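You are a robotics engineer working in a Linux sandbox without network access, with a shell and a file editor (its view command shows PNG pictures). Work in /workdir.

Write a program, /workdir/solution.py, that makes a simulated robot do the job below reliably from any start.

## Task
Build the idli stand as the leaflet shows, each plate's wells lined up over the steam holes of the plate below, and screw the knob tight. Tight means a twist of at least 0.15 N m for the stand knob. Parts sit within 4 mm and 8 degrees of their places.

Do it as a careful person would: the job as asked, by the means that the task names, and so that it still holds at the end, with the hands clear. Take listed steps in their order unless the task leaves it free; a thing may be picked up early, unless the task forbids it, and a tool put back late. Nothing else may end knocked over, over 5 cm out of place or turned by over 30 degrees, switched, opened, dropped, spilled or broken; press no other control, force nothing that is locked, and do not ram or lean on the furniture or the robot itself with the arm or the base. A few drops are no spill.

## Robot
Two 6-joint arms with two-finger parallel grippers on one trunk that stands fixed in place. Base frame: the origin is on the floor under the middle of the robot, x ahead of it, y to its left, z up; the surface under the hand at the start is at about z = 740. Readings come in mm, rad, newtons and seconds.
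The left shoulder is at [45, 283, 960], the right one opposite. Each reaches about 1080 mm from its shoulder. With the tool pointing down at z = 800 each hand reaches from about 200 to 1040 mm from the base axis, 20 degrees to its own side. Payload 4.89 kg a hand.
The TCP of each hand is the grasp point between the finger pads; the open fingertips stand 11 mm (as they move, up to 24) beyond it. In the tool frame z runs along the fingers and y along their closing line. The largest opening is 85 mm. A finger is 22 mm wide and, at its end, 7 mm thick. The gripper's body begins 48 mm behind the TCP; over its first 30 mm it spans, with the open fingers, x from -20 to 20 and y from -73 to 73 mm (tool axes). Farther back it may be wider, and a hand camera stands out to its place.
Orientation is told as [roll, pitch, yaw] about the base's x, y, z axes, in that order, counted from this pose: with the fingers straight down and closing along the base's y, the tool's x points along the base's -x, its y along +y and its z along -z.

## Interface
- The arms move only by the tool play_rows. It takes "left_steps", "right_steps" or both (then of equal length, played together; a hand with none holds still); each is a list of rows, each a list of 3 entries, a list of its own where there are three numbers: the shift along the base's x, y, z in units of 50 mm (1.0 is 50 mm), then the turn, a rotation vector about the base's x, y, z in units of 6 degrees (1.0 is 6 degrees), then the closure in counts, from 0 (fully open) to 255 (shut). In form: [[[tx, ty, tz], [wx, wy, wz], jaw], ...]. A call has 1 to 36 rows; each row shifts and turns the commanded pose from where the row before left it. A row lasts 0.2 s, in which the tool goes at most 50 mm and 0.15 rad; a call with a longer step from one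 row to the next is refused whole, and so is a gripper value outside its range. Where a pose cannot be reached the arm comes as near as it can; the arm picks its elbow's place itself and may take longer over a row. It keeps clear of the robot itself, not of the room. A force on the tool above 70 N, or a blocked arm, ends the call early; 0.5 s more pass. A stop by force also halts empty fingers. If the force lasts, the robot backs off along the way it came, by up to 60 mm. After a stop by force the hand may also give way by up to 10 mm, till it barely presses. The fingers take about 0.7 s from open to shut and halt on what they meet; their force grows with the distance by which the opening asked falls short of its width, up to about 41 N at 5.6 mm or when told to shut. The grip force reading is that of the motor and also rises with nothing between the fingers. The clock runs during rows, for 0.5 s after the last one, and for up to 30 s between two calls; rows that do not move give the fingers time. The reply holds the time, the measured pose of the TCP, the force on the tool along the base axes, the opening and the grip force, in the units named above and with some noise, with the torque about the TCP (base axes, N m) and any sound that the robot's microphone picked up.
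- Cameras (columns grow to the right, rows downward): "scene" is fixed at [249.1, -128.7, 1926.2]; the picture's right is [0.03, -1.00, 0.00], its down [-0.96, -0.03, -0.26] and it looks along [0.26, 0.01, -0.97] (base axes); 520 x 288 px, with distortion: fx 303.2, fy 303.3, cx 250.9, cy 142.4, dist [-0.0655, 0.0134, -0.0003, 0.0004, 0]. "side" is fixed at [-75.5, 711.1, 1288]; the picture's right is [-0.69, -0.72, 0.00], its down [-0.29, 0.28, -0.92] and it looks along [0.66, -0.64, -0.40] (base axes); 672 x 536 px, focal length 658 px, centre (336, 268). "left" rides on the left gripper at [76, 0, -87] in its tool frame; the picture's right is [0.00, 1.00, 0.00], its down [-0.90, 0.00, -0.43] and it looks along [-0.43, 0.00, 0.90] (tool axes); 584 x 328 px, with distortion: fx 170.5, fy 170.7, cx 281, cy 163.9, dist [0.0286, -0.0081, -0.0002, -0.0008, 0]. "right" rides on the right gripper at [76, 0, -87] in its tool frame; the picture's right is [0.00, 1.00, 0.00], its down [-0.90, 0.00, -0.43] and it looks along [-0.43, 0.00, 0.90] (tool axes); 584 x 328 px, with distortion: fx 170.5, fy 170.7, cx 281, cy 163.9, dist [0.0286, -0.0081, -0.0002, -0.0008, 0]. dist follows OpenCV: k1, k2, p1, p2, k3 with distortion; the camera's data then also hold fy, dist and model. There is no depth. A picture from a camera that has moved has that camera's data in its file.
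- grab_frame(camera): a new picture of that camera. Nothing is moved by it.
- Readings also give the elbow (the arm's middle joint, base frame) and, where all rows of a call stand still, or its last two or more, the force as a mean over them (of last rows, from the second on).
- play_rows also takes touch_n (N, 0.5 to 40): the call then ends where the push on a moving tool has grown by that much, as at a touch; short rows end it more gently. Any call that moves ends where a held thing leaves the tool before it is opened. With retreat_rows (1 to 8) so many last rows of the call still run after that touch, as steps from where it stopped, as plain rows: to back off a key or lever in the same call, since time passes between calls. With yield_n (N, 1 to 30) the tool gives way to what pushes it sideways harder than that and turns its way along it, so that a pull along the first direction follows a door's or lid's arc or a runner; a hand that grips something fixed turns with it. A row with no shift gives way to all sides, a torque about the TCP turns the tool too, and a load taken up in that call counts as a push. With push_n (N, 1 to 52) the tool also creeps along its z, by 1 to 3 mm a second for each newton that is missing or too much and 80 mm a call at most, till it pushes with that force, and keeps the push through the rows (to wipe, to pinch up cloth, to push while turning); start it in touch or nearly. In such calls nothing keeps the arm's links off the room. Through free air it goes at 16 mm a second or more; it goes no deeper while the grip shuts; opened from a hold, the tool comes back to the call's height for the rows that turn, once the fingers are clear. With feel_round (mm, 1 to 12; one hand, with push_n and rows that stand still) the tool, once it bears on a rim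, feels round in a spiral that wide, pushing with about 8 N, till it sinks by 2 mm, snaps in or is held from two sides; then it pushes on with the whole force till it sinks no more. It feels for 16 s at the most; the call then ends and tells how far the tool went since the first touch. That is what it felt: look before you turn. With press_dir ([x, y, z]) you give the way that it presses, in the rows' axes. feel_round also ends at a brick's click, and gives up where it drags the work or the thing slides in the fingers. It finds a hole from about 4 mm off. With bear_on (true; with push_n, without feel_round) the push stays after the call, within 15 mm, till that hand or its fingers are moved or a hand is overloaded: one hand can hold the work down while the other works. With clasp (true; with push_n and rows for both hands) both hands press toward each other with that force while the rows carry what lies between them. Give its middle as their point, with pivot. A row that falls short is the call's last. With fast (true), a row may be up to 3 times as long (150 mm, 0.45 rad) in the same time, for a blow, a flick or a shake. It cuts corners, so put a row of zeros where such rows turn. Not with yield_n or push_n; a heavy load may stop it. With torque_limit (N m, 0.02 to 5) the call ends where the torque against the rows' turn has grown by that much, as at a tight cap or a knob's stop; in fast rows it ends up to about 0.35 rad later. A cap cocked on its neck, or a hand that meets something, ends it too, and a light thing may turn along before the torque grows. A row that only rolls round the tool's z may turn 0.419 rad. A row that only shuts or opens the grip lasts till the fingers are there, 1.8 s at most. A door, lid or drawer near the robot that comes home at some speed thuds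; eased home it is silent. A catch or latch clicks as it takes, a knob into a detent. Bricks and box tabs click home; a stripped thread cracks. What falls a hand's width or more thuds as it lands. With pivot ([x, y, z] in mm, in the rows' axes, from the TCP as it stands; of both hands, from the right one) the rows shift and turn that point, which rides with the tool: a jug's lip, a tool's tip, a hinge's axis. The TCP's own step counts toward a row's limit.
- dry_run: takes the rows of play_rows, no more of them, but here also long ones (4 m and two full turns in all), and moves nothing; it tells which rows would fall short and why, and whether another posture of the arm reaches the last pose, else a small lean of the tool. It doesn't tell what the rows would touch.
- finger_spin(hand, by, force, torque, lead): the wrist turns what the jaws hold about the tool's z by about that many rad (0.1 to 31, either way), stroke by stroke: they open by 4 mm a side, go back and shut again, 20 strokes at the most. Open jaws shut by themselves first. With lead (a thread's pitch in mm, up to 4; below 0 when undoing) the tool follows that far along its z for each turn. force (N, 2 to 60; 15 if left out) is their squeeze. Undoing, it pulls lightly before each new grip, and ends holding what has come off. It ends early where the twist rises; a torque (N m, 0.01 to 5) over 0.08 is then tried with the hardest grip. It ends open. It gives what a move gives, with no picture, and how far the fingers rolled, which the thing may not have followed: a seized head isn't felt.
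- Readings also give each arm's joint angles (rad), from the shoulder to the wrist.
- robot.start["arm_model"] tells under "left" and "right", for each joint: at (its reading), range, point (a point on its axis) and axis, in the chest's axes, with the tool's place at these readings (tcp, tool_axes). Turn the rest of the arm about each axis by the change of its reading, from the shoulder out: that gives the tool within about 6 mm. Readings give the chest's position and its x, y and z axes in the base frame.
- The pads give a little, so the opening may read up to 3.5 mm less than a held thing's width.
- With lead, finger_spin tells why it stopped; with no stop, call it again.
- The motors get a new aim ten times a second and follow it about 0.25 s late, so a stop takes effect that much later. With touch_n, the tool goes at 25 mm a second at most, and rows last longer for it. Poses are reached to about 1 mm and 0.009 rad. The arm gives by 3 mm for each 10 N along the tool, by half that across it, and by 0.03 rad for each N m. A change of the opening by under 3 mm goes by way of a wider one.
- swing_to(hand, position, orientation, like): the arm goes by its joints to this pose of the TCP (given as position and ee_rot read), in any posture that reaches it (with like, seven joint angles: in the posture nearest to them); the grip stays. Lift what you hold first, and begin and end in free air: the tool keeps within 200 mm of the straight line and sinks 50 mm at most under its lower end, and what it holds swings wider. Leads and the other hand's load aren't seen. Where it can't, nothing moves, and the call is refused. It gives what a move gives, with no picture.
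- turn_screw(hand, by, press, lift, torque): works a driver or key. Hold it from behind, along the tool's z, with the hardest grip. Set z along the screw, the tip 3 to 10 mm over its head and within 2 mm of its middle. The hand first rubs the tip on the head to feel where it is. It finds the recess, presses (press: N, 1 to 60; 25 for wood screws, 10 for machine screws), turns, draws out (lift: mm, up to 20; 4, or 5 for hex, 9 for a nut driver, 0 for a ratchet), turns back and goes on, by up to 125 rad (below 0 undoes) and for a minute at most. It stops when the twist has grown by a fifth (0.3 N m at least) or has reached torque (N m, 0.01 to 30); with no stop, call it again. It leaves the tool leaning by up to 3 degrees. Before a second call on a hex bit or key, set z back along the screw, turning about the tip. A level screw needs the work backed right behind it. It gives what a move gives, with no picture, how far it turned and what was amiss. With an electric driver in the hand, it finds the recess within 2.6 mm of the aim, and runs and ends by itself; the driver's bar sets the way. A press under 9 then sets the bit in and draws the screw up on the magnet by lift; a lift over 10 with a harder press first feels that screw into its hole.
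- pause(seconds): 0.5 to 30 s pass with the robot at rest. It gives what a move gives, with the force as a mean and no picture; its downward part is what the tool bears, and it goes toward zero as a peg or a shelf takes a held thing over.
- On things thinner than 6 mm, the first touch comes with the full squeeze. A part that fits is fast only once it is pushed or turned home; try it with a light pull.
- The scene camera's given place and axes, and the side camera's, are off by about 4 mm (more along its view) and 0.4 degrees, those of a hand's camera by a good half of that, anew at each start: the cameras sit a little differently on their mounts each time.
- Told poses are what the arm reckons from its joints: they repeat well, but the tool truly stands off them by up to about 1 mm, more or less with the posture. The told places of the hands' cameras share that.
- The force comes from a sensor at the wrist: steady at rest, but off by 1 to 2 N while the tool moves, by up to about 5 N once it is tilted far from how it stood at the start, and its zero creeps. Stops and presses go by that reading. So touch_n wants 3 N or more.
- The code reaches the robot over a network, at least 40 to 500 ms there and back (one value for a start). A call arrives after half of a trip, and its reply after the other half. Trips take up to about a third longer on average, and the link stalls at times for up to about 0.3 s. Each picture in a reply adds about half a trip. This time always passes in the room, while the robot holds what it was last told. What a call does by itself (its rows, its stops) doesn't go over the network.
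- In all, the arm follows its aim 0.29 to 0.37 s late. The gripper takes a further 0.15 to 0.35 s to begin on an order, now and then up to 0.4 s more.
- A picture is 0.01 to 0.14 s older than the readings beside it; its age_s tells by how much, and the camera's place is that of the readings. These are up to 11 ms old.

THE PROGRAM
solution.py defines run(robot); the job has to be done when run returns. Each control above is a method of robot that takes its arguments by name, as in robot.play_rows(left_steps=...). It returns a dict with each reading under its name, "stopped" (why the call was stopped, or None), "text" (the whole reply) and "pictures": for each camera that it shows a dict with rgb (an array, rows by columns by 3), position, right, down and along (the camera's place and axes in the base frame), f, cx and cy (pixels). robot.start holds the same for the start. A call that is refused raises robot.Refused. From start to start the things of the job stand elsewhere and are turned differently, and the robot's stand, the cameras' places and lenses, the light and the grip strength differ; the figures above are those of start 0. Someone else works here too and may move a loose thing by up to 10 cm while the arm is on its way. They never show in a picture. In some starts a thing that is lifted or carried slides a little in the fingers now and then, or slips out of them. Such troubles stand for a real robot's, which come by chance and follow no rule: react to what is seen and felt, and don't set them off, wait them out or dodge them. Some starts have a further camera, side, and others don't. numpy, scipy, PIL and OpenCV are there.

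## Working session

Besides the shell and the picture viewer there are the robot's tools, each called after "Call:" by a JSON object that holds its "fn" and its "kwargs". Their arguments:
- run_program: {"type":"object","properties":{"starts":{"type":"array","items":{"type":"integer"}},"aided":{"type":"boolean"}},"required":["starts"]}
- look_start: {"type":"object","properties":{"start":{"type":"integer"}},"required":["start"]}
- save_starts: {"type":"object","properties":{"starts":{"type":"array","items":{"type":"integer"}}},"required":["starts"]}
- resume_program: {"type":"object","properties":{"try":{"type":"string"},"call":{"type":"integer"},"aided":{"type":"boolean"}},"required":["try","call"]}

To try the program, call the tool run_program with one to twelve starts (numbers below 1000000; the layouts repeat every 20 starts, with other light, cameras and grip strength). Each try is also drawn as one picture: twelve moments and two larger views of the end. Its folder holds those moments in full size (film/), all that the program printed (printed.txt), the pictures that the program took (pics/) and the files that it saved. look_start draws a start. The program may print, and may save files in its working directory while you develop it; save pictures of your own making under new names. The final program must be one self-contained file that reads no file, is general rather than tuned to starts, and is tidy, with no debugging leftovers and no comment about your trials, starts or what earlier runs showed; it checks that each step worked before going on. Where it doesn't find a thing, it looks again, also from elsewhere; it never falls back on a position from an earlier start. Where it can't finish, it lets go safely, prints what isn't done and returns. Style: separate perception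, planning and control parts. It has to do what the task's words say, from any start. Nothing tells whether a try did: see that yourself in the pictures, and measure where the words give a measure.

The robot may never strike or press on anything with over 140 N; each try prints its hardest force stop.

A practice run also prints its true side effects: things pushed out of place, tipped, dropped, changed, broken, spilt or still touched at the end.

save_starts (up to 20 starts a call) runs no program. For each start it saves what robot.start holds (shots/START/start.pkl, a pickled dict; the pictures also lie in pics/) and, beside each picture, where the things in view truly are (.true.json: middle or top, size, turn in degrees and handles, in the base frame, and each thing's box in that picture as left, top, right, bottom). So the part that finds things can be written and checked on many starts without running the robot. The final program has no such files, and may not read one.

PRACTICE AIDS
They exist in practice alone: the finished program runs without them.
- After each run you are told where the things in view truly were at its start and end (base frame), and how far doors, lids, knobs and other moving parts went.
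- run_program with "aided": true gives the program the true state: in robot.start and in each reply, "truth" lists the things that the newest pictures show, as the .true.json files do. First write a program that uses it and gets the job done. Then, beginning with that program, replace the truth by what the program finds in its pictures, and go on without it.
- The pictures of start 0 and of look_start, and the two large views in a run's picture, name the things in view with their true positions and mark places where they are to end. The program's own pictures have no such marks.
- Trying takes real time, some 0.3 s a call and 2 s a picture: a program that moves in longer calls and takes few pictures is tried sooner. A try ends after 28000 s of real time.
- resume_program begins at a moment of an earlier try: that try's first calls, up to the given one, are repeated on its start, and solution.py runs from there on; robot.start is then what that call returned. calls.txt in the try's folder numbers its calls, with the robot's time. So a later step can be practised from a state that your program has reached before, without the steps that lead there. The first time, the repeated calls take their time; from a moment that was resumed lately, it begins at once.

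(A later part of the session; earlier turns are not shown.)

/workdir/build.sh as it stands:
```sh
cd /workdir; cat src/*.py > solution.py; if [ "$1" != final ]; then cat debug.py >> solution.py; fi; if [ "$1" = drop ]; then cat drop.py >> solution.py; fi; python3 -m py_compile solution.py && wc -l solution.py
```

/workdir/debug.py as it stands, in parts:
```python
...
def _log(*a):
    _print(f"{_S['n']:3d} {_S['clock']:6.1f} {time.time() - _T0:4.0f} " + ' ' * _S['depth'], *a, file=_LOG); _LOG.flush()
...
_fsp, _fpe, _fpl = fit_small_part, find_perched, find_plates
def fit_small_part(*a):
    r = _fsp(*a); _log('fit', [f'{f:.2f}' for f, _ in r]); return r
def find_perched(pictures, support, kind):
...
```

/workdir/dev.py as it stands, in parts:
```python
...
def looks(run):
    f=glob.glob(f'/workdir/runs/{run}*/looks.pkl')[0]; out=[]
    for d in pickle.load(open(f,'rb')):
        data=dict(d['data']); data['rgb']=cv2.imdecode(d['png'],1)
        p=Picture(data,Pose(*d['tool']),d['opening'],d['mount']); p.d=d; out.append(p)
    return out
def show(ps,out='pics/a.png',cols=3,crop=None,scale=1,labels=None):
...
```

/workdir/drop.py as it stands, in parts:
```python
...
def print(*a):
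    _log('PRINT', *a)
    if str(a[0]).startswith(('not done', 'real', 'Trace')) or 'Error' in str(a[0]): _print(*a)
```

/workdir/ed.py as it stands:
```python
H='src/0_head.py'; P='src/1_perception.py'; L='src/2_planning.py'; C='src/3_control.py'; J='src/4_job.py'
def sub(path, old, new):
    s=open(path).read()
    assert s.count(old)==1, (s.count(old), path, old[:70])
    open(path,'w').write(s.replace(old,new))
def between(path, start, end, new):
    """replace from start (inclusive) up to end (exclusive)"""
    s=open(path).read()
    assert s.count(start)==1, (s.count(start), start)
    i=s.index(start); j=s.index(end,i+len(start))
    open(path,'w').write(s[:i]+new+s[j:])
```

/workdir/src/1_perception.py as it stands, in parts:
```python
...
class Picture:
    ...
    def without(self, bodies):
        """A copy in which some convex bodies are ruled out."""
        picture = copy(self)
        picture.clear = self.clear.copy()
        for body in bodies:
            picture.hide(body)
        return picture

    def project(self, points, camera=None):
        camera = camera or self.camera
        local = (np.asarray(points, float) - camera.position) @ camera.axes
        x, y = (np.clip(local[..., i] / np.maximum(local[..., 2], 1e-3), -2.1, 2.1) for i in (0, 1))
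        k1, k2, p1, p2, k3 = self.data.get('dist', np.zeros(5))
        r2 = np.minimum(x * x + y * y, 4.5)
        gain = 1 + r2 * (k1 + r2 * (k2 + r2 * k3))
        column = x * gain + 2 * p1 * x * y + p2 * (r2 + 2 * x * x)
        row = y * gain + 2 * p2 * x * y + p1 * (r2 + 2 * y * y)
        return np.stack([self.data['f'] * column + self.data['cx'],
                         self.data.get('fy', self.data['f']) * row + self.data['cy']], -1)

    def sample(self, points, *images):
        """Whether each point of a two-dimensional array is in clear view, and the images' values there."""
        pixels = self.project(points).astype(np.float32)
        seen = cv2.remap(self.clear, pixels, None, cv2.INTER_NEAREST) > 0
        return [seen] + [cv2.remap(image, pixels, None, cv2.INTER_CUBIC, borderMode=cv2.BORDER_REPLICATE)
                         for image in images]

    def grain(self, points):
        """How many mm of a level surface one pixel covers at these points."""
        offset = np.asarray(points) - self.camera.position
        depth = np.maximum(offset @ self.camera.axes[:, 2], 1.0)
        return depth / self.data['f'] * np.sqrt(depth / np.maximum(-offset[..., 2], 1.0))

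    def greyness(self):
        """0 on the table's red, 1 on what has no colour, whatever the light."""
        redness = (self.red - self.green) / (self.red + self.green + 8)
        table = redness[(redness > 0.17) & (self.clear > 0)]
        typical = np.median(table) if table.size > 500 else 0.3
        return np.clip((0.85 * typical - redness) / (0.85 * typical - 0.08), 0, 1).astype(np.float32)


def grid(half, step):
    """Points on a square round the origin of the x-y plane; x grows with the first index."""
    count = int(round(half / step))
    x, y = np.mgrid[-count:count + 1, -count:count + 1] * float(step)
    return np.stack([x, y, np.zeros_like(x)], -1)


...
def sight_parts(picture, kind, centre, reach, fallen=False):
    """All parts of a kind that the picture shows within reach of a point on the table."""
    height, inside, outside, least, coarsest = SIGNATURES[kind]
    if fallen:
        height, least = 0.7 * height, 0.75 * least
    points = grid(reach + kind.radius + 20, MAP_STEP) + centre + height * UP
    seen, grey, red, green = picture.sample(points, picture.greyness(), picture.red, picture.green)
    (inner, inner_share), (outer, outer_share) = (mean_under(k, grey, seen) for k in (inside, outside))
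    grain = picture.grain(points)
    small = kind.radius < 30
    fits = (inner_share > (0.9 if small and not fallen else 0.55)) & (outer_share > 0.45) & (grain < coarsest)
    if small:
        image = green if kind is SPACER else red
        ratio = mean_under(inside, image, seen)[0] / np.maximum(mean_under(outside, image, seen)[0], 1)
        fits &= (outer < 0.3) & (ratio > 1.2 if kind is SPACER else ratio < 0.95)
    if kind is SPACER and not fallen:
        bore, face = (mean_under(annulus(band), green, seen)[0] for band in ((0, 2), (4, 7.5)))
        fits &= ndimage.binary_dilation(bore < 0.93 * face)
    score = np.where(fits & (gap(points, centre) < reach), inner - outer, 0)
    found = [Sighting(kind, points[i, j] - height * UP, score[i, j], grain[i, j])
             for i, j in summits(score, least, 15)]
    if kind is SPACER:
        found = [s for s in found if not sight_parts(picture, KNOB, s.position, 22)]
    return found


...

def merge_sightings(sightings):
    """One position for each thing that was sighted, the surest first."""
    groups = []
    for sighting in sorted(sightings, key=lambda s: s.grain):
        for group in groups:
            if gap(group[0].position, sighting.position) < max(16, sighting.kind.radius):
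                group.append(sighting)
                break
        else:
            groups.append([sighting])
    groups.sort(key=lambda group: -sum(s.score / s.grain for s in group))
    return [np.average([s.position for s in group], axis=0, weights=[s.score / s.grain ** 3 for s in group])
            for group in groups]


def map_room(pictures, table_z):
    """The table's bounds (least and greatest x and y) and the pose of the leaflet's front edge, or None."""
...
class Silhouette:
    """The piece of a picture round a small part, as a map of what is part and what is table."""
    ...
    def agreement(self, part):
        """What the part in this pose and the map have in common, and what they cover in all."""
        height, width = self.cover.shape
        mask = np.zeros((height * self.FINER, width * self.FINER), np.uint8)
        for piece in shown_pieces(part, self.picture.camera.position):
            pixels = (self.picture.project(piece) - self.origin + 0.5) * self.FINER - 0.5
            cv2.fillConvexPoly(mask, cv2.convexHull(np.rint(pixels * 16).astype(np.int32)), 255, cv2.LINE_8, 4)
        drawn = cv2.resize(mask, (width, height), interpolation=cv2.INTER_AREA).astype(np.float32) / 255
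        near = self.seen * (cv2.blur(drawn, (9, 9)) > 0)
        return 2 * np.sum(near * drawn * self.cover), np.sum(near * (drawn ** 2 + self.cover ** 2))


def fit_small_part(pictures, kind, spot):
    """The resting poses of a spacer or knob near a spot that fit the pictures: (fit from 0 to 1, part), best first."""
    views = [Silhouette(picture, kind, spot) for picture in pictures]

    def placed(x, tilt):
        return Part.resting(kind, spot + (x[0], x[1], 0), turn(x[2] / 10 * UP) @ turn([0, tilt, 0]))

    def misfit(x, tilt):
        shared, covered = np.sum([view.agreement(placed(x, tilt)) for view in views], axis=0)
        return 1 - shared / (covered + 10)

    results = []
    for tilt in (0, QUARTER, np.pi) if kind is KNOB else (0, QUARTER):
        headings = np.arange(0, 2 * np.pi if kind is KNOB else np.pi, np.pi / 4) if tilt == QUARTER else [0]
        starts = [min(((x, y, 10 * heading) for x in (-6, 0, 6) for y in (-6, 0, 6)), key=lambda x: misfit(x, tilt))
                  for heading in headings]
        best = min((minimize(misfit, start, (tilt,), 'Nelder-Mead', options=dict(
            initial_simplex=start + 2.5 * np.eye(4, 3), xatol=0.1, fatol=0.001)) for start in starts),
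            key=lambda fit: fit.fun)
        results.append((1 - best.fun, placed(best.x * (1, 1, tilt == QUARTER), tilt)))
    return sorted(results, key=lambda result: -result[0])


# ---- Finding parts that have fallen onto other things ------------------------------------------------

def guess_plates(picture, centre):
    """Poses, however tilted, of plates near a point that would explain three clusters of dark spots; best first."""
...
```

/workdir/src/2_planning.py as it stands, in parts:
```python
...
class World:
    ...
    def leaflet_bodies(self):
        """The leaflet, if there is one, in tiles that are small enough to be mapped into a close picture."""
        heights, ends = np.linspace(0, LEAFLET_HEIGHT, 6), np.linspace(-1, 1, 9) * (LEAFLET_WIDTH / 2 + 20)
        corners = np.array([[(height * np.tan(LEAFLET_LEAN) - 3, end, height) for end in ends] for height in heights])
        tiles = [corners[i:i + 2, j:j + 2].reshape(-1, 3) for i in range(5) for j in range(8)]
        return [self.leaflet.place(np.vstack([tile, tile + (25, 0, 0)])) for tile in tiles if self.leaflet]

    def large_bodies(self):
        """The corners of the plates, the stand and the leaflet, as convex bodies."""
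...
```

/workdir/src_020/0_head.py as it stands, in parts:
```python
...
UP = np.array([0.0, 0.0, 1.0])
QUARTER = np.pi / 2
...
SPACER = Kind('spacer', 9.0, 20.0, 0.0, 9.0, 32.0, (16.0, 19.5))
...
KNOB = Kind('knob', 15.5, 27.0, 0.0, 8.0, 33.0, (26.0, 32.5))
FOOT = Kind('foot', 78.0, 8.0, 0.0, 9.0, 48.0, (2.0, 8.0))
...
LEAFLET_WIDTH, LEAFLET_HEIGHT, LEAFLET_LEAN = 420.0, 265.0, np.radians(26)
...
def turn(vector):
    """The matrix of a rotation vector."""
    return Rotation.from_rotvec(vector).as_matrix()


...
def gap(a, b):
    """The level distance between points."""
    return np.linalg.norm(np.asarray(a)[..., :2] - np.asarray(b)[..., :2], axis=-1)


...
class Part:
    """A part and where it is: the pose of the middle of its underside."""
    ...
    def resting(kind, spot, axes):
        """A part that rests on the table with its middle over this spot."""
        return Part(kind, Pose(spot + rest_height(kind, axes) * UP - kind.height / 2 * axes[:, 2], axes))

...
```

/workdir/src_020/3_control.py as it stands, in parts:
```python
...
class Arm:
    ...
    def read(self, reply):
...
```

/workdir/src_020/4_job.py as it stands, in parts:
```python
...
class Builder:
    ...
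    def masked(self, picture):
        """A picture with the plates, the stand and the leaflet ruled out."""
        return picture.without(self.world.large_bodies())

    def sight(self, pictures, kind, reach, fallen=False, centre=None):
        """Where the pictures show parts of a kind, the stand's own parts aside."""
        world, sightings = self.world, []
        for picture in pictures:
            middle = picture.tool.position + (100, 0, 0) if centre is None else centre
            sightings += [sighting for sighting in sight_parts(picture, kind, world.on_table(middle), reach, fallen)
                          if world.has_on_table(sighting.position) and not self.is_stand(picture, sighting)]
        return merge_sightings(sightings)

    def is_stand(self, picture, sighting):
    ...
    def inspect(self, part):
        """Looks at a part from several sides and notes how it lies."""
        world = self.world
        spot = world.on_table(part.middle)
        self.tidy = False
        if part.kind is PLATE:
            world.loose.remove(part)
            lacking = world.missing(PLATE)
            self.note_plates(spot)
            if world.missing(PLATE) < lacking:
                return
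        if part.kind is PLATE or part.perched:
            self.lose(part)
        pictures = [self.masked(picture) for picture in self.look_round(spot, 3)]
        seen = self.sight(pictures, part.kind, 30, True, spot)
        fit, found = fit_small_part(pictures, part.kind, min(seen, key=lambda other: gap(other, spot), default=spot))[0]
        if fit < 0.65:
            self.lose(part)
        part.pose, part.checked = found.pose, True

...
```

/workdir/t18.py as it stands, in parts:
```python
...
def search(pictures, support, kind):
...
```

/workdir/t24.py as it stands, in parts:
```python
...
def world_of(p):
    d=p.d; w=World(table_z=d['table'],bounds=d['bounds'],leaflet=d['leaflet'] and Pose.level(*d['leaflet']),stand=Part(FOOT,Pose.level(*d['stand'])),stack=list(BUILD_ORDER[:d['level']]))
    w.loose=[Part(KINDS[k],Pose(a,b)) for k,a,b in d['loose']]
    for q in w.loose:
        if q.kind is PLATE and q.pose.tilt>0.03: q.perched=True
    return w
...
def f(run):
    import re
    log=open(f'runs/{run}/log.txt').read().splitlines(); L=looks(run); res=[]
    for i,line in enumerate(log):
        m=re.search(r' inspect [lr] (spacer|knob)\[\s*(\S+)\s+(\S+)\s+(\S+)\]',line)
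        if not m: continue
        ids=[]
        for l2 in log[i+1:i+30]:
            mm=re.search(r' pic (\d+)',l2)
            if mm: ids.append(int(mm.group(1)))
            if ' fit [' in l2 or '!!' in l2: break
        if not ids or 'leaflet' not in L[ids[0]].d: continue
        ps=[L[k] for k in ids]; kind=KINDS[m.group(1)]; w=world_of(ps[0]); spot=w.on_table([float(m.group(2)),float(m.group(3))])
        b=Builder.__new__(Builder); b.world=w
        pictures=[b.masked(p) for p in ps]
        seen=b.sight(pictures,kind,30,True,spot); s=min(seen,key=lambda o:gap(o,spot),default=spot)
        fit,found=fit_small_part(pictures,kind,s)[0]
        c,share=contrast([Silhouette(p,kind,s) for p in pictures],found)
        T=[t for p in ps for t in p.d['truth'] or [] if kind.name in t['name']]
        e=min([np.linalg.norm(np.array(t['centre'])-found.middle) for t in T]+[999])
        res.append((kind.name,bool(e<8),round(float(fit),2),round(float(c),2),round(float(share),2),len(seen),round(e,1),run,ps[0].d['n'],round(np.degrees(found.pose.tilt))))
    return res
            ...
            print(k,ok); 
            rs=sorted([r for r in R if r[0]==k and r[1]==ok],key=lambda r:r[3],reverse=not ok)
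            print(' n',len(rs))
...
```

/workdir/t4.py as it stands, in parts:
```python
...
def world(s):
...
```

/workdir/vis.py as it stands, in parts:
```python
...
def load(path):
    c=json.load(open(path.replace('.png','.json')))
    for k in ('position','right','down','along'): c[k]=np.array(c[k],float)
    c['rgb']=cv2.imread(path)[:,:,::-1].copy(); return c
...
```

```bash
cd /workdir && cat > t25.py <<'EOF'
from t24 import *
def f(run):
    import re
    log=open(f'runs/{run}/log.txt').read().splitlines(); L=looks(run); res=[]
    if 'leaflet' not in L[0].d: return res
    sets=[]; cur=None
    for line in log:
        if re.search(r' survey [lr]',line): cur=[]; sets.append(cur)
        m=re.search(r' pic (\d+)',line)
        if m and cur is not None and L[int(m.group(1))].d['tag']=='survey': cur.append(int(m.group(1)))
    for ids in sets[1:]:
        if not ids or ids[-1]+1>=len(L): continue
        ps=[L[k] for k in ids[:6]]; nxt=next((q for q in L[ids[-1]+1:] if not q.d['tag'].startswith('survey')),None)
        if nxt is None: continue
        w=world_of(nxt); w.leaflet=map_room(L[:6],740.)[1]
        b=Builder.__new__(Builder); b.world=w
        pictures=[b.masked(p) for p in ps]
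        T=list({tuple(t['centre']):t for p in ps for t in p.d['truth'] or []}.values())
        for kind in (KNOB,SPACER):
            TT=[np.array(t['centre'],float) for t in T if kind.name in t['name'] and gap(np.array(t['centre']),w.stand.position)>10 and t['centre'][2]<757]
            got=[]
            for fallen in (False,True):
                for s in b.sight(pictures,kind,600,fallen):
                    if any(gap(s,g)<20 for g in got): continue
                    got.append(s)
                    e=min([gap(s,t) for t in TT]+[999])
                    pts=grid(8,2)+s+14*UP; v=[]
                    for p in pictures:
                        seen,grey=p.sample(pts,p.greyness())
                        if seen.all() and p.grain(s)<4: v.append(round(float(grey.max()),2))
                    res.append((kind.name,bool(e<15),fallen,s[:2].round(),v,run,ps[0].d['n']))
            for t in TT:
                if not any(gap(t,g)<15 for g in got): res.append((kind.name,None,None,t,[],run,ps[0].d['n']))
    return res
if __name__=='__main__':
    runs=[r.split('/')[-1] for r in sorted(glob.glob('runs/020_*'))]
    with Pool(2) as p: R=sum(p.map(f,runs),[])
    pickle.dump(R,open('t25.pkl','wb'))
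    for k in ('spacer','knob'):
        for ok in (True,False,None):
            rs=[r for r in R if r[0]==k and r[1] is ok]
            rs.sort(key=lambda r:np.median(r[4]) if r[4] else 0.5,reverse=not ok)
            print(k,ok,len(rs))
            for r in rs[:5 if ok else 14]: print('  ',*r[2:])
EOF
time python3 t25.py
```

```text
spacer True 65
   True [ 892. -338.] [] 020_start41 421
   True [ 777. -348.] [] 020_start53 258
   True [ 777. -348.] [] 020_start53 309
   True [ 777. -348.] [] 020_start53 1091
   False [ 754. -332.] [1.02, 1.02, 1.05] 020_start53 95
spacer False 107
   True [ 410. -804.] [1.08] 020_start46 168
   True [ 410. -803.] [1.08] 020_start46 419
   True [611. -36.] [1.07] 020_start47 282
   True [522. 242.] [1.06, 1.06, 1.01] 020_start41 125
   True [524. 182.] [1.06, 1.06, 1.06] 020_start41 125
   False [ 884. -332.] [1.06, 1.06, 1.04] 020_start41 349
   True [ 415. -803.] [1.06] 020_start46 529
   True [612. 384.] [1.05] 020_start41 175
   True [584. 382.] [1.06, 1.02] 020_start41 125
   True [516. 204.] [1.01, 1.07, 1.04] 020_start41 125
   False [ 883. -332.] [1.03, 1.05, 1.04] 020_start41 264
   True [ 514. -163.] [1.07, 1.04, 1.02] 020_start42 815
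   False [414. 167.] [1.04, 0.99, 1.06] 020_start49 406
   True [ 542. -100.] [1.0, 1.03, 1.05] 020_start50 223
spacer None 15
   None [ 900. -335.  749.] [] 020_start41 264
   None [ 900. -335.  749.] [] 020_start41 349
   None [469. -74. 754.] [] 020_start43 98
   None [468. -74. 754.] [] 020_start43 244
   None [468. -74. 754.] [] 020_start43 286
   None [468. -74. 754.] [] 020_start43 316
   None [468. -74. 754.] [] 020_start43 346
   None [468. -74. 754.] [] 020_start43 376
   None [ 576. -245.  751.] [] 020_start50 144
   None [ 645. -143.  753.] [] 020_start50 223
   None [ 645. -143.  753.] [] 020_start50 368
   None [ 787. -348.  749.] [] 020_start53 467
   None [ 787. -348.  749.] [] 020_start53 623
   None [ 787. -348.  749.] [] 020_start53 779
knob True 59
   False [ 513. -159.] [1.03, 1.03, 1.05] 020_start42 815
   False [ 801. -313.] [1.09, 1.03, 1.02] 020_start47 282
   False [ 367. -327.] [1.03] 020_start52 243
   False [ 795. -505.] [1.01, 1.06] 020_start49 516
   False [821. -76.] [1.04, 1.09, 1.03] 020_start40 124
knob False 11
   True [ 469. -327.] [1.05, 1.08, 1.09] 020_start49 97
   True [482. 165.] [1.09, 1.1, 1.07, 1.02] 020_start49 406
   True [ 471. -326.] [1.07, 1.07, 1.06] 020_start49 161
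   True [426. 165.] [1.04, 1.06, 1.07] 020_start49 406
   True [ 487. -411.] [1.08, 1.03] 020_start49 97
   True [427. 163.] [1.02, 1.08, 1.04] 020_start49 516
   True [533. 141.] [1.07, 1.03, 0.94] 020_start49 516
   False [512. 137.] [1.01, 1.0] 020_start49 516
   False [512. 138.] [1.0, 1.0] 020_start49 406
   True [534. 141.] [1.07, 0.74] 020_start49 406
   True [ 506. -111.] [] 020_start49 97
knob None 1
   None [ 776. -111.  754.] [] 020_start42 621
real	2m40.714s
user	4m9.811s
sys	0m24.680s
```

```bash
cd /workdir && python3 - <<'EOF'
import pickle,numpy as np
R=pickle.load(open('t25.pkl','rb'))
for k in ('spacer','knob'):
    for ok in (True,False):
        rs=[r for r in R if r[0]==k and r[1] is ok]
        print(k,ok,len(rs),'veto',sum(bool(r[4]) and min(r[4])<0.5 for r in rs),'noview',sum(not r[4] for r in rs), 'min',min(min(r[4]) for r in rs if r[4]))
        if not ok:
            for r in rs:
                if not r[4] or min(r[4])>=0.5: print('    ',r[2],r[3],len(r[4]),r[5][-2:],r[6],end=';')
            print()
EOF
```

```text
spacer True 65 veto 0 noview 4 min 1.01
spacer False 107 veto 32 noview 55 min 0.0
     True [714. 182.] 0 40 124;     True [665. 180.] 0 40 124;     True [685. 184.] 0 40 124;     True [739. 172.] 0 40 124;     True [ 369. -243.] 0 40 124;     True [759. 156.] 0 40 124;     True [611. 140.] 0 40 124;     True [688. 185.] 0 40 246;     True [647. 173.] 0 40 246;     True [717. 181.] 0 40 246;     True [612. 385.] 0 41 125;     True [648. 372.] 0 41 125;     True [556. 366.] 0 41 125;     True [584. 382.] 2 41 125;     True [522. 242.] 3 41 125;     True [524. 182.] 3 41 125;     True [516. 204.] 3 41 125;     True [612. 384.] 1 41 175;     True [654. 367.] 0 41 175;     True [576. 378.] 0 41 175;     True [674. 344.] 0 41 175;     True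 [946. -40.] 0 41 175;     False [ 883. -332.] 3 41 264;     False [ 884. -332.] 3 41 349;     True [962.  10.] 0 42 84;     True [ 680. -168.] 0 42 144;     True [933. 488.] 0 42 144;     True [ 690. -178.] 0 42 185;     True [706. 177.] 0 42 185;     True [956.  10.] 0 42 185;     True [956.  10.] 0 42 215;     True [963.   9.] 0 42 401;     True [958.   9.] 0 42 498;     True [960.  11.] 0 42 621;     True [961.   8.] 0 42 742;     True [ 514. -163.] 3 42 815;     True [960.   9.] 0 42 815;     True [890. 489.] 0 44 150;     True [888. 490.] 0 44 194;     True [ 410. -804.] 1 46 168;     True [ 410. -803.] 1 46 419;     True [ 415. -803.] 1 46 529;     True [619. -56.] 0 47 282;     True [611. -36.] 1 47 282;     True [ 560. -298.] 0 48 190;     True [ 568. -266.] 0 48 190;     True [662.  28.] 2 48 283;     True [ 565. -277.] 0 48 283;     True [702.   5.] 1 48 283;     True [660.  27.] 2 48 453;     True [ 565. -276.] 0 48 453;     True [703.   7.] 1 48 453;     True [945. 167.] 1 49 97;     True [967. 147.] 1 49 97;     False [414. 167.] 3 49 406;     True [ 481. -169.] 0 50 144;     True [ 939. -111.] 0 50 144;     True [ 542. -100.] 3 50 223;     True [ 938. -109.] 0 50 223;     True [ 939. -111.] 0 50 368;     True [893. 110.] 0 52 154;     True [903.  40.] 0 52 154;     True [591. 142.] 0 53 95;     True [ 624. -266.] 0 53 95;     True [711.  78.] 0 53 95;     True [ 635. -279.] 0 53 137;     True [714.  80.] 0 53 137;     True [874. 491.] 0 53 137;     True [ 636. -278.] 0 53 258;     True [958. 447.] 0 53 258;     True [ 634. -276.] 0 53 309;     True [900. 487.] 0 53 309;     True [863. 489.] 0 53 467;     True [865. 490.] 0 53 623;     True [958. 448.] 0 53 935;
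knob True 59 veto 0 noview 0 min 1.01
knob False 11 veto 0 noview 1 min 0.74
     True [ 506. -111.] 0 49 97;     True [ 469. -327.] 3 49 97;     True [ 487. -411.] 2 49 97;     True [ 471. -326.] 3 49 161;     False [512. 138.] 2 49 406;     True [534. 141.] 2 49 406;     True [426. 165.] 3 49 406;     True [482. 165.] 4 49 406;     False [512. 137.] 2 49 516;     True [533. 141.] 3 49 516;     True [427. 163.] 3 49 516;
```

```bash
cd /workdir && cat > e2.py <<'EOF'
from ed import *
sub(P,'''        fits &= (outer < 0.3) & (ratio > 1.2 if kind is SPACER else ratio < 0.95)
''','''        solid = ndimage.maximum_filter(ndimage.minimum_filter(grey * seen, 4), 5) > 0.55
        fits &= solid & (outer < 0.3) & (ratio > 1.2 if kind is SPACER else ratio < 0.95)
''')
sub(P,'''def merge_sightings(sightings):''','''def shows_bare_table(picture, spot):
    """Whether the picture has a good view of a spot and shows nothing there."""
    seen, grey = picture.sample(grid(8, 2) + spot + 14 * UP, picture.greyness())
    return seen.all() and picture.grain(spot) < 4 and grey.max() < 0.5


def merge_sightings(sightings):''')
sub(J,'''        return merge_sightings(sightings)
''','''        return [spot for spot in merge_sightings(sightings)
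                if kind is FOOT or not any(shows_bare_table(picture, spot) for picture in pictures)]
''')
sub(P,'''        """What the part in this pose and the map have in common, and what they cover in all."""''',
'''        """What the part in this pose and the map share and cover in all; the part's area in view and in all."""''')
sub(P,'''        return 2 * np.sum(near * drawn * self.cover), np.sum(near * (drawn ** 2 + self.cover ** 2))
''','''        return (2 * np.sum(near * drawn * self.cover), np.sum(near * (drawn ** 2 + self.cover ** 2)),
                np.sum(near * drawn), np.sum(drawn))
''')
between(P,'def fit_small_part(','# ---- Finding parts that have fallen','''def fit_small_part(pictures, kind, spot):
    """The resting pose of a spacer or knob near a spot that fits the pictures best: (fit from 0 to 1, part)."""
    views = [Silhouette(picture, kind, spot) for picture in pictures]

    def placed(x, tilt):
        return Part.resting(kind, spot + (x[0], x[1], 0), turn(x[2] / 10 * UP) @ turn([0, tilt, 0]))

    def misfit(x, tilt):
        shared, covered, _, _ = np.sum([view.agreement(placed(x, tilt)) for view in views], axis=0)
        return 1 - shared / (covered + 10)

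    results = []
    for tilt in (0, QUARTER, np.pi) if kind is KNOB else (0, QUARTER):
        headings = np.arange(0, 2 * np.pi if kind is KNOB else np.pi, np.pi / 4) if tilt == QUARTER else [0]
        starts = [min(((x, y, 10 * heading) for x in (-6, 0, 6) for y in (-6, 0, 6)), key=lambda x: misfit(x, tilt))
                  for heading in headings]
        best = min((minimize(misfit, start, (tilt,), 'Nelder-Mead', options=dict(
            initial_simplex=start + 2.5 * np.eye(4, 3), xatol=0.1, fatol=0.001)) for start in starts),
            key=lambda fit: fit.fun)
        part = placed(best.x * (1, 1, tilt == QUARTER), tilt)
        _, _, in_view, area = np.sum([view.agreement(part) for view in views], axis=0)
        results.append(((1 - best.fun) * min(1, in_view / (0.55 * area + 1)), part))
    return max(results, key=lambda result: result[0])


''')
sub(J,"default=spot))[0]","default=spot))")
sub('debug.py',"_log('fit', [f'{f:.2f}' for f, _ in r])","_log('fit', [f'{r[0]:.2f}'])")
sub('t24.py',"fit_small_part(pictures,kind,s)[0]","fit_small_part(pictures,kind,s)")
sub('t24.py',"key=lambda r:r[3]","key=lambda r:r[2]")
EOF
python3 e2.py && cat > t26.py <<'EOF'
import pickle,numpy as np
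R=pickle.load(open('t25.pkl','rb'))
for k in ('spacer','knob'):
    for ok in (True,False,None):
        rs=[r for r in R if r[0]==k and r[1] is ok]
        print(k,ok,len(rs))
        if not ok:
            for r in rs: print(' ',r[2] and 'F',r[3][:2].astype(int),len(r[4]),r[5][-2:],r[6],end=';')
            print()
EOF
python3 t25.py >/dev/null; python3 t26.py; python3 t24.py
```

```text
spacer True 62
spacer False 26
  F [703 184] 0 40 124;  F [612 385] 0 41 125;  F [634 382] 0 41 125;  F [522 242] 3 41 125;  F [516 204] 3 41 125;  F [614 384] 1 41 175;  F [638 380] 0 41 175;  F [578 380] 0 41 175;  False [ 883 -332] 3 41 264;  False [ 884 -332] 3 41 349;  F [962  10] 0 42 84;  F [958  10] 0 42 185;  F [956  10] 0 42 215;  F [963   9] 0 42 401;  F [962  11] 0 42 498;  F [960  11] 0 42 621;  F [961   8] 0 42 742;  F [ 514 -163] 3 42 815;  F [ 415 -803] 1 46 529;  F [619 -56] 0 47 282;  F [611 -36] 1 47 282;  F [662  28] 2 48 283;  F [660  27] 2 48 453;  F [703   7] 1 48 453;  False [414 167] 3 49 406;  F [ 542 -100] 3 50 223;
spacer None 18
  None [ 900 -335] 0 41 264;  None [ 900 -335] 0 41 349;  None [469 -74] 0 43 98;  None [468 -74] 0 43 244;  None [468 -74] 0 43 286;  None [468 -74] 0 43 316;  None [468 -74] 0 43 346;  None [468 -74] 0 43 376;  None [ 576 -245] 0 50 144;  None [ 645 -143] 0 50 223;  None [ 645 -143] 0 50 368;  None [ 787 -348] 0 53 258;  None [ 787 -348] 0 53 309;  None [ 787 -348] 0 53 467;  None [ 787 -348] 0 53 623;  None [ 787 -348] 0 53 779;  None [ 787 -348] 0 53 935;  None [ 787 -348] 0 53 1091;
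knob True 59
knob False 11
  F [ 506 -111] 0 49 97;  F [ 469 -327] 3 49 97;  F [ 487 -411] 2 49 97;  F [ 471 -326] 3 49 161;  False [512 138] 2 49 406;  F [534 141] 2 49 406;  F [426 165] 3 49 406;  F [482 165] 4 49 406;  False [512 137] 2 49 516;  F [533 141] 3 49 516;  F [427 163] 3 49 516;
knob None 1
  None [ 776 -111] 0 42 621;
spacer True
 n 77
   0.6 0.35 1.0 0 0.9 017_start40 114 90
   0.6 0.35 1.0 0 0.8 017_start53 447 90
   0.63 0.42 0.97 0 2.0 017_start52 114 90
   0.67 0.42 1.0 0 1.8 017_start43 313 90
   0.69 0.42 1.0 0 1.6 017_start42 372 0
   0.79 0.6 0.99 0 1.8 017_start53 351 0
   0.8 0.59 1.0 0 1.1 017_start40 139 0
   0.81 0.63 1.0 0 0.8 017_start52 138 0
   0.81 0.64 1.0 0 1.0 017_start53 103 0
spacer False
 n 28
   0.75 0.5 1.0 2 74.4 017_start42 259 90
   0.74 0.46 0.95 1 40.8 017_start42 300 90
   0.74 0.44 0.98 2 72.8 017_start47 648 90
   0.7 0.44 1.0 1 70.2 017_start47 607 90
   0.68 0.34 0.96 1 30.7 017_start42 336 90
   0.68 0.44 0.61 1 74.7 017_start47 543 90
   0.68 0.4 1.0 1 70.8 017_start47 658 90
   0.67 0.42 1.0 2 72.4 017_start43 367 90
   0.66 0.43 0.99 0 35.9 017_start47 521 90
knob True
 n 20
   0.91 0.75 1.0 1 2.5 020_start42 722 90
   0.92 0.78 1.0 1 1.7 020_start42 837 90
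   0.93 0.79 1.0 1 0.9 020_start42 762 90
   0.93 0.8 1.0 1 1.7 020_start42 788 0
   0.93 0.8 1.0 1 0.6 020_start42 865 0
   0.93 0.8 1.0 1 2.1 020_start47 903 90
   0.94 0.79 1.0 1 0.7 020_start42 166 0
   0.94 0.8 1.0 1 1.5 020_start46 466 90
   0.94 0.82 1.0 1 2.2 020_start46 575 90
knob False
 n 10
   0.82 0.76 0.48 1 11.3 020_start42 679 90
   0.01 0.21 0.01 0 106.5 020_start47 582 90
   0.0 0.0 0.67 0 133.0 020_start47 633 0
   0.0 0.0 0.47 0 319.0 020_start47 663 0
   0.0 0.0 0.03 0 151.7 020_start47 733 0
   0.0 0.0 0.04 0 149.6 020_start47 801 0
   0.0 0.0 0.15 0 95.4 020_start49 812 0
   0.0 0.0 1.0 0 74.6 020_start49 865 0
   0.0 0.0 0.08 0 117.4 020_start49 895 0
```

```bash
cd /workdir && cat > e3.py <<'EOF'
from ed import *
sub(P,'''    def project(self, points, camera=None):''','''    def hide_wide_things(self, radius=24):
        """Rules out all that has no colour and is far wider than a small part, such as the leaflet and the floor."""
        grey = cv2.medianBlur((self.greyness() > 0.4).astype(np.uint8), 3)
        rest = cv2.distanceTransform(grey, cv2.DIST_L2, 5) < radius
        self.clear *= cv2.distanceTransform(rest.astype(np.uint8), cv2.DIST_L2, 5) > radius + 1

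    def project(self, points, camera=None):''')
sub(L,"height * np.tan(LEAFLET_LEAN) - 3, end","height * np.tan(LEAFLET_LEAN) + 3, end")
sub(J,'''        return picture.without(self.world.large_bodies())
''','''        picture = picture.without(self.world.large_bodies())
        picture.hide_wide_things()
        return picture
''')
sub(J,"if fit < 0.65:","if fit < 0.72:")
EOF
python3 e3.py; python3 t25.py >/dev/null; python3 t26.py; python3 t24.py
```

```text
spacer True 68
spacer False 87
  F [ 805 -212] 0 40 124;  F [ 631 -752] 0 40 124;  F [ 883 -188] 0 40 124;  F [ 806 -212] 0 40 246;  F [ 888 -185] 0 40 246;  F [ 805 -215] 0 40 418;  F [612 385] 0 41 125;  F [634 382] 0 41 125;  F [896 -75] 0 41 125;  F [958 -40] 0 41 125;  F [614 384] 1 41 175;  F [638 380] 0 41 175;  F [578 380] 0 41 175;  F [962 -39] 0 41 264;  F [957 -40] 0 41 421;  F [966  10] 0 42 84;  F [961  10] 0 42 144;  F [966  10] 0 42 185;  F [968  10] 0 42 215;  F [969   7] 0 42 401;  F [968  11] 0 42 498;  F [964   9] 0 42 621;  F [969   8] 0 42 742;  F [ 514 -163] 3 42 815;  F [ 630 -748] 0 43 98;  F [ 629 -746] 0 43 244;  F [ 633 -747] 0 43 286;  F [ 637 -747] 0 43 316;  F [ 635 -747] 0 43 346;  F [ 637 -749] 0 43 376;  F [ 946 -118] 0 44 194;  F [ 665 -798] 0 46 255;  F [ 665 -799] 0 46 419;  F [ 415 -803] 0 46 529;  F [ 641 -749] 0 47 126;  F [613 -40] 0 47 282;  F [ 633 -749] 0 47 282;  F [ 639 -750] 0 47 562;  F [ 641 -752] 0 47 643;  F [ 636 -750] 0 47 673;  F [ 641 -750] 0 47 743;  F [ 638 -748] 0 47 811;  F [ 634 -751] 0 47 958;  F [ 924 -122] 0 48 118;  F [ 927 -120] 0 48 190;  F [662  26] 2 48 283;  F [716 -16] 0 48 283;  F [ 922 -122] 0 48 283;  F [658  27] 2 48 453;  F [704  -1] 0 48 453;  F [ 921 -121] 0 48 453;  F [ 907 -112] 0 49 97;  False [414 167] 1 49 406;  F [480 171] 0 49 406;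  F [542 145] 1 49 406;  F [481 169] 0 49 516;  F [541 145] 1 49 516;  F [518 153] 0 49 516;  F [ 909 -112] 0 49 516;  F [ 906 -112] 0 49 717;  F [ 910 -112] 0 49 753;  F [ 906 -113] 0 49 792;  F [ 909 -111] 0 49 929;  F [748 -24] 0 50 144;  F [837  -3] 0 50 144;  F [746 -26] 0 50 223;  F [688 -65] 1 50 223;  F [ 616 -179] 0 50 223;  F [ 712 -137] 1 50 223;  F [842  -3] 0 50 223;  F [748 -20] 0 50 368;  F [473 133] 0 52 243;  F [488 166] 0 52 243;  F [ 865 -151] 0 52 243;  F [ 864 -152] 0 52 425;  F [ 865 -229] 0 53 95;  F [ 873 -229] 0 53 137;  F [ 876 -230] 0 53 258;  F [ 561 -229] 0 53 467;  F [ 555 -228] 0 53 623;  F [ 672 -172] 1 53 623;  F [ 559 -229] 0 53 779;  F [ 670 -170] 1 53 779;  F [ 878 -230] 0 53 779;  F [ 565 -228] 0 53 935;  F [ 672 -170] 1 53 935;  F [ 880 -230] 0 53 1091;
spacer None 12
  None [ 900 -335] 0 41 264;  None [ 900 -335] 0 41 349;  None [ 900 -335] 0 41 421;  None [469 -74] 0 43 98;  None [468 -74] 0 43 244;  None [468 -74] 0 43 286;  None [468 -74] 0 43 316;  None [468 -74] 0 43 346;  None [468 -74] 0 43 376;  None [ 576 -245] 0 50 144;  None [ 645 -143] 0 50 223;  None [ 645 -143] 0 50 368;
knob True 59
knob False 8
  F [ 506 -111] 0 49 97;  F [ 469 -327] 3 49 97;  F [ 487 -411] 2 49 97;  F [ 471 -326] 3 49 161;  False [412 166] 1 49 406;  F [516 144] 0 49 406;  F [416 168] 1 49 516;  F [525 142] 0 49 516;
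knob None 1
  None [ 776 -111] 0 42 621;
spacer True
 n 77
   0.6 0.35 1.0 0 0.9 017_start40 114 90
   0.6 0.35 1.0 0 0.8 017_start53 447 90
   0.63 0.42 0.97 0 2.0 017_start52 114 90
   0.67 0.42 1.0 0 1.8 017_start43 313 90
   0.69 0.42 1.0 0 1.6 017_start42 372 0
   0.79 0.6 0.99 0 1.8 017_start53 351 0
   0.8 0.59 1.0 0 1.1 017_start40 139 0
   0.81 0.63 1.0 0 0.8 017_start52 138 0
   0.81 0.64 1.0 0 1.0 017_start53 103 0
spacer False
 n 28
   0.75 0.5 1.0 2 74.4 017_start42 259 90
   0.75 0.46 0.95 1 40.8 017_start42 300 90
   0.7 0.44 1.0 2 71.0 017_start47 648 90
   0.69 0.45 0.59 1 74.9 017_start47 543 90
   0.68 0.34 0.96 1 30.7 017_start42 336 90
   0.68 0.39 0.93 1 71.0 017_start47 565 90
   0.67 0.42 1.0 2 72.4 017_start43 367 90
   0.67 0.4 1.0 1 71.3 017_start47 575 90
   0.67 0.39 0.99 1 70.7 017_start47 658 90
knob True
 n 20
   0.91 0.75 1.0 1 2.5 020_start42 722 90
   0.92 0.78 1.0 1 1.7 020_start42 837 90
   0.93 0.79 1.0 1 0.9 020_start42 762 90
   0.93 0.8 1.0 1 1.6 020_start42 788 0
   0.93 0.8 1.0 1 0.7 020_start42 865 0
   0.93 0.79 1.0 1 2.1 020_start47 903 90
   0.94 0.79 1.0 1 0.7 020_start42 166 0
   0.94 0.8 1.0 1 1.5 020_start46 466 90
   0.94 0.82 1.0 1 2.1 020_start46 575 90
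knob False
 n 10
   0.69 0.74 0.41 1 10.7 020_start42 679 90
   0.01 0.06 0.03 0 335.2 020_start47 663 180
   0.0 0.0 0.1 0 110.0 020_start47 582 0
   0.0 0.0 0.67 0 133.0 020_start47 633 0
   0.0 0.0 0.03 0 151.7 020_start47 733 0
   0.0 0.0 0.04 0 149.6 020_start47 801 0
   0.0 0.0 0.15 0 95.4 020_start49 812 0
   0.0 0.0 1.0 0 74.6 020_start49 865 0
   0.0 0.0 0.08 0 117.4 020_start49 895 0
```

```bash
cd /workdir && cat > e4.py <<'EOF'
from ed import *
between(P,'    def hide_wide_things(','    def project(self','')
sub(L,"height * np.tan(LEAFLET_LEAN) + 3, end","height * np.tan(LEAFLET_LEAN) - 1, end")
sub(J,'''        picture = picture.without(self.world.large_bodies())
        picture.hide_wide_things()
        return picture
''','''        return picture.without(self.world.large_bodies())
''')
EOF
python3 e4.py; cat > t22.py <<'EOF'
from t24 import *
ps=[]
for run,lo,hi,t in (('020_start53',258,305,(787,-348,749.)),('020_start41',264,281,(900,-335,749.))):
    A=looks(run); L=[p for p in A if lo<=p.d['n']<=hi]; lf=map_room(A[:6],740.)[1]
    print(lf.position,np.degrees(lf.yaw),[x for x in A[0].d['truth']+A[2].d['truth']+A[4].d['truth'] if 'leaf' in x['name']][:1])
    for p in L:
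        w=world_of(p); w.leaflet=lf
        c=p.project(np.array(t))
        if not(20<c[0]<560 and 20<c[1]<300 and p.grain(np.array(t))<4.5): continue
        im=p.data['rgb'][:,:,::-1].copy()
        q=p.without(w.large_bodies()); im[q.clear==0,0]//=3
        x,y=c.astype(int); im=cv2.copyMakeBorder(im,40,40,40,40,0)[y:y+80,x:x+80]
        p.im=im; ps.append(p)
show(ps,cols=5,scale=4)
EOF
python3 t22.py; grep -E 'inspect . spacer|fit |  = spacer' runs/020_start53/log.txt | sed -n 7,30p | cut -c1-150
```

```text
[ 790. -464.  740.] 0.0 [{'name': 'leaflet', 'centre': [887.0, -452.0, 873.0], 'size': [420.0, 193.0, 265.0], 'yaw': -90.0, 'tilt': 0, 'foot_top_z': [740.0, 1005.0]}]
[ 914. -268.  740.] 1.5000000000000002 [{'name': 'leaflet', 'centre': [1009.0, -258.0, 873.0], 'size': [420.0, 193.0, 265.0], 'yaw': -88.0, 'tilt': 0, 'foot_top_z': [740.0, 1005.0]}]
165  226.8  394    = spacer[ 777.6 -340.8  748.7]T90a132  TRUE [778.0, -340.0, 749.0] y-137.0 t90 
174  242.3  412  inspect r spacer[ 777.6 -340.8  748.7]T90a132
183  257.6  432   fit ['0.73', '0.68']
183  257.6  432    = spacer[ 776.9 -342.7  748.7]T90a126  TRUE [778.0, -342.0, 749.0] y-137.0 t90 
192  274.7  452  inspect r spacer[ 776.9 -342.7  748.7]T90a126
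201  289.9  474   fit ['0.80', '0.72']
201  289.9  474    = spacer[ 785.3 -348.4  748.7]T90a118  TRUE [787.0, -348.0, 749.0] y-135.0 t90 
208  302.9  496     = spacer[ 756.2 -282.3  739.7]y0.0  TRUE [756.0, -281.0, 750.0] y5.0 t0 
287  406.0  648  inspect r spacer[553.5  34.2 739.7]y0.0?
296  424.8  671   fit ['0.65', '0.62']
296  424.8  671    = spacer[554.5  13.  739.7]y0.0  TRUE [576.0, -59.0, 758.0] y43.0 t0 
296  424.8  730   inspect r spacer[554.5  13.  739.7]y0.0
305  473.1  778    fit ['0.59', '0.58']
326  495.6  813  inspect l spacer[ 773.  -344.2  739.7]y0.0?
337  517.6  839   fit ['0.80', '0.73']
337  517.6  839    = spacer[ 786.1 -348.2  748.7]T90a118  TRUE [787.0, -348.0, 749.0] y-135.0 t90 
412  629.1 1007     = spacer[ 591.7 -564.2  739.7]y0.0  TRUE [592.0, -563.0, 750.0] y-26.0 t0 
596  881.7 1373  inspect l spacer[ 773.1 -342.4  739.7]y0.0?
607  909.9 1403   fit ['0.81', '0.73']
607  909.9 1403    = spacer[ 785.9 -348.6  748.7]T90a115  TRUE [787.0, -348.0, 749.0] y-135.0 t90 
752 1108.1 1657  inspect l spacer[ 773.9 -336.1  739.7]y0.0?
763 1134.7 1685   fit ['0.81', '0.73']
763 1134.7 1685    = spacer[ 785.9 -348.5  748.7]T90a116  TRUE [787.0, -348.0, 749.0] y-135.0 t90 
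908 1330.6 1907  inspect l spacer[ 774.2 -338.4  739.7]y0.0?
```

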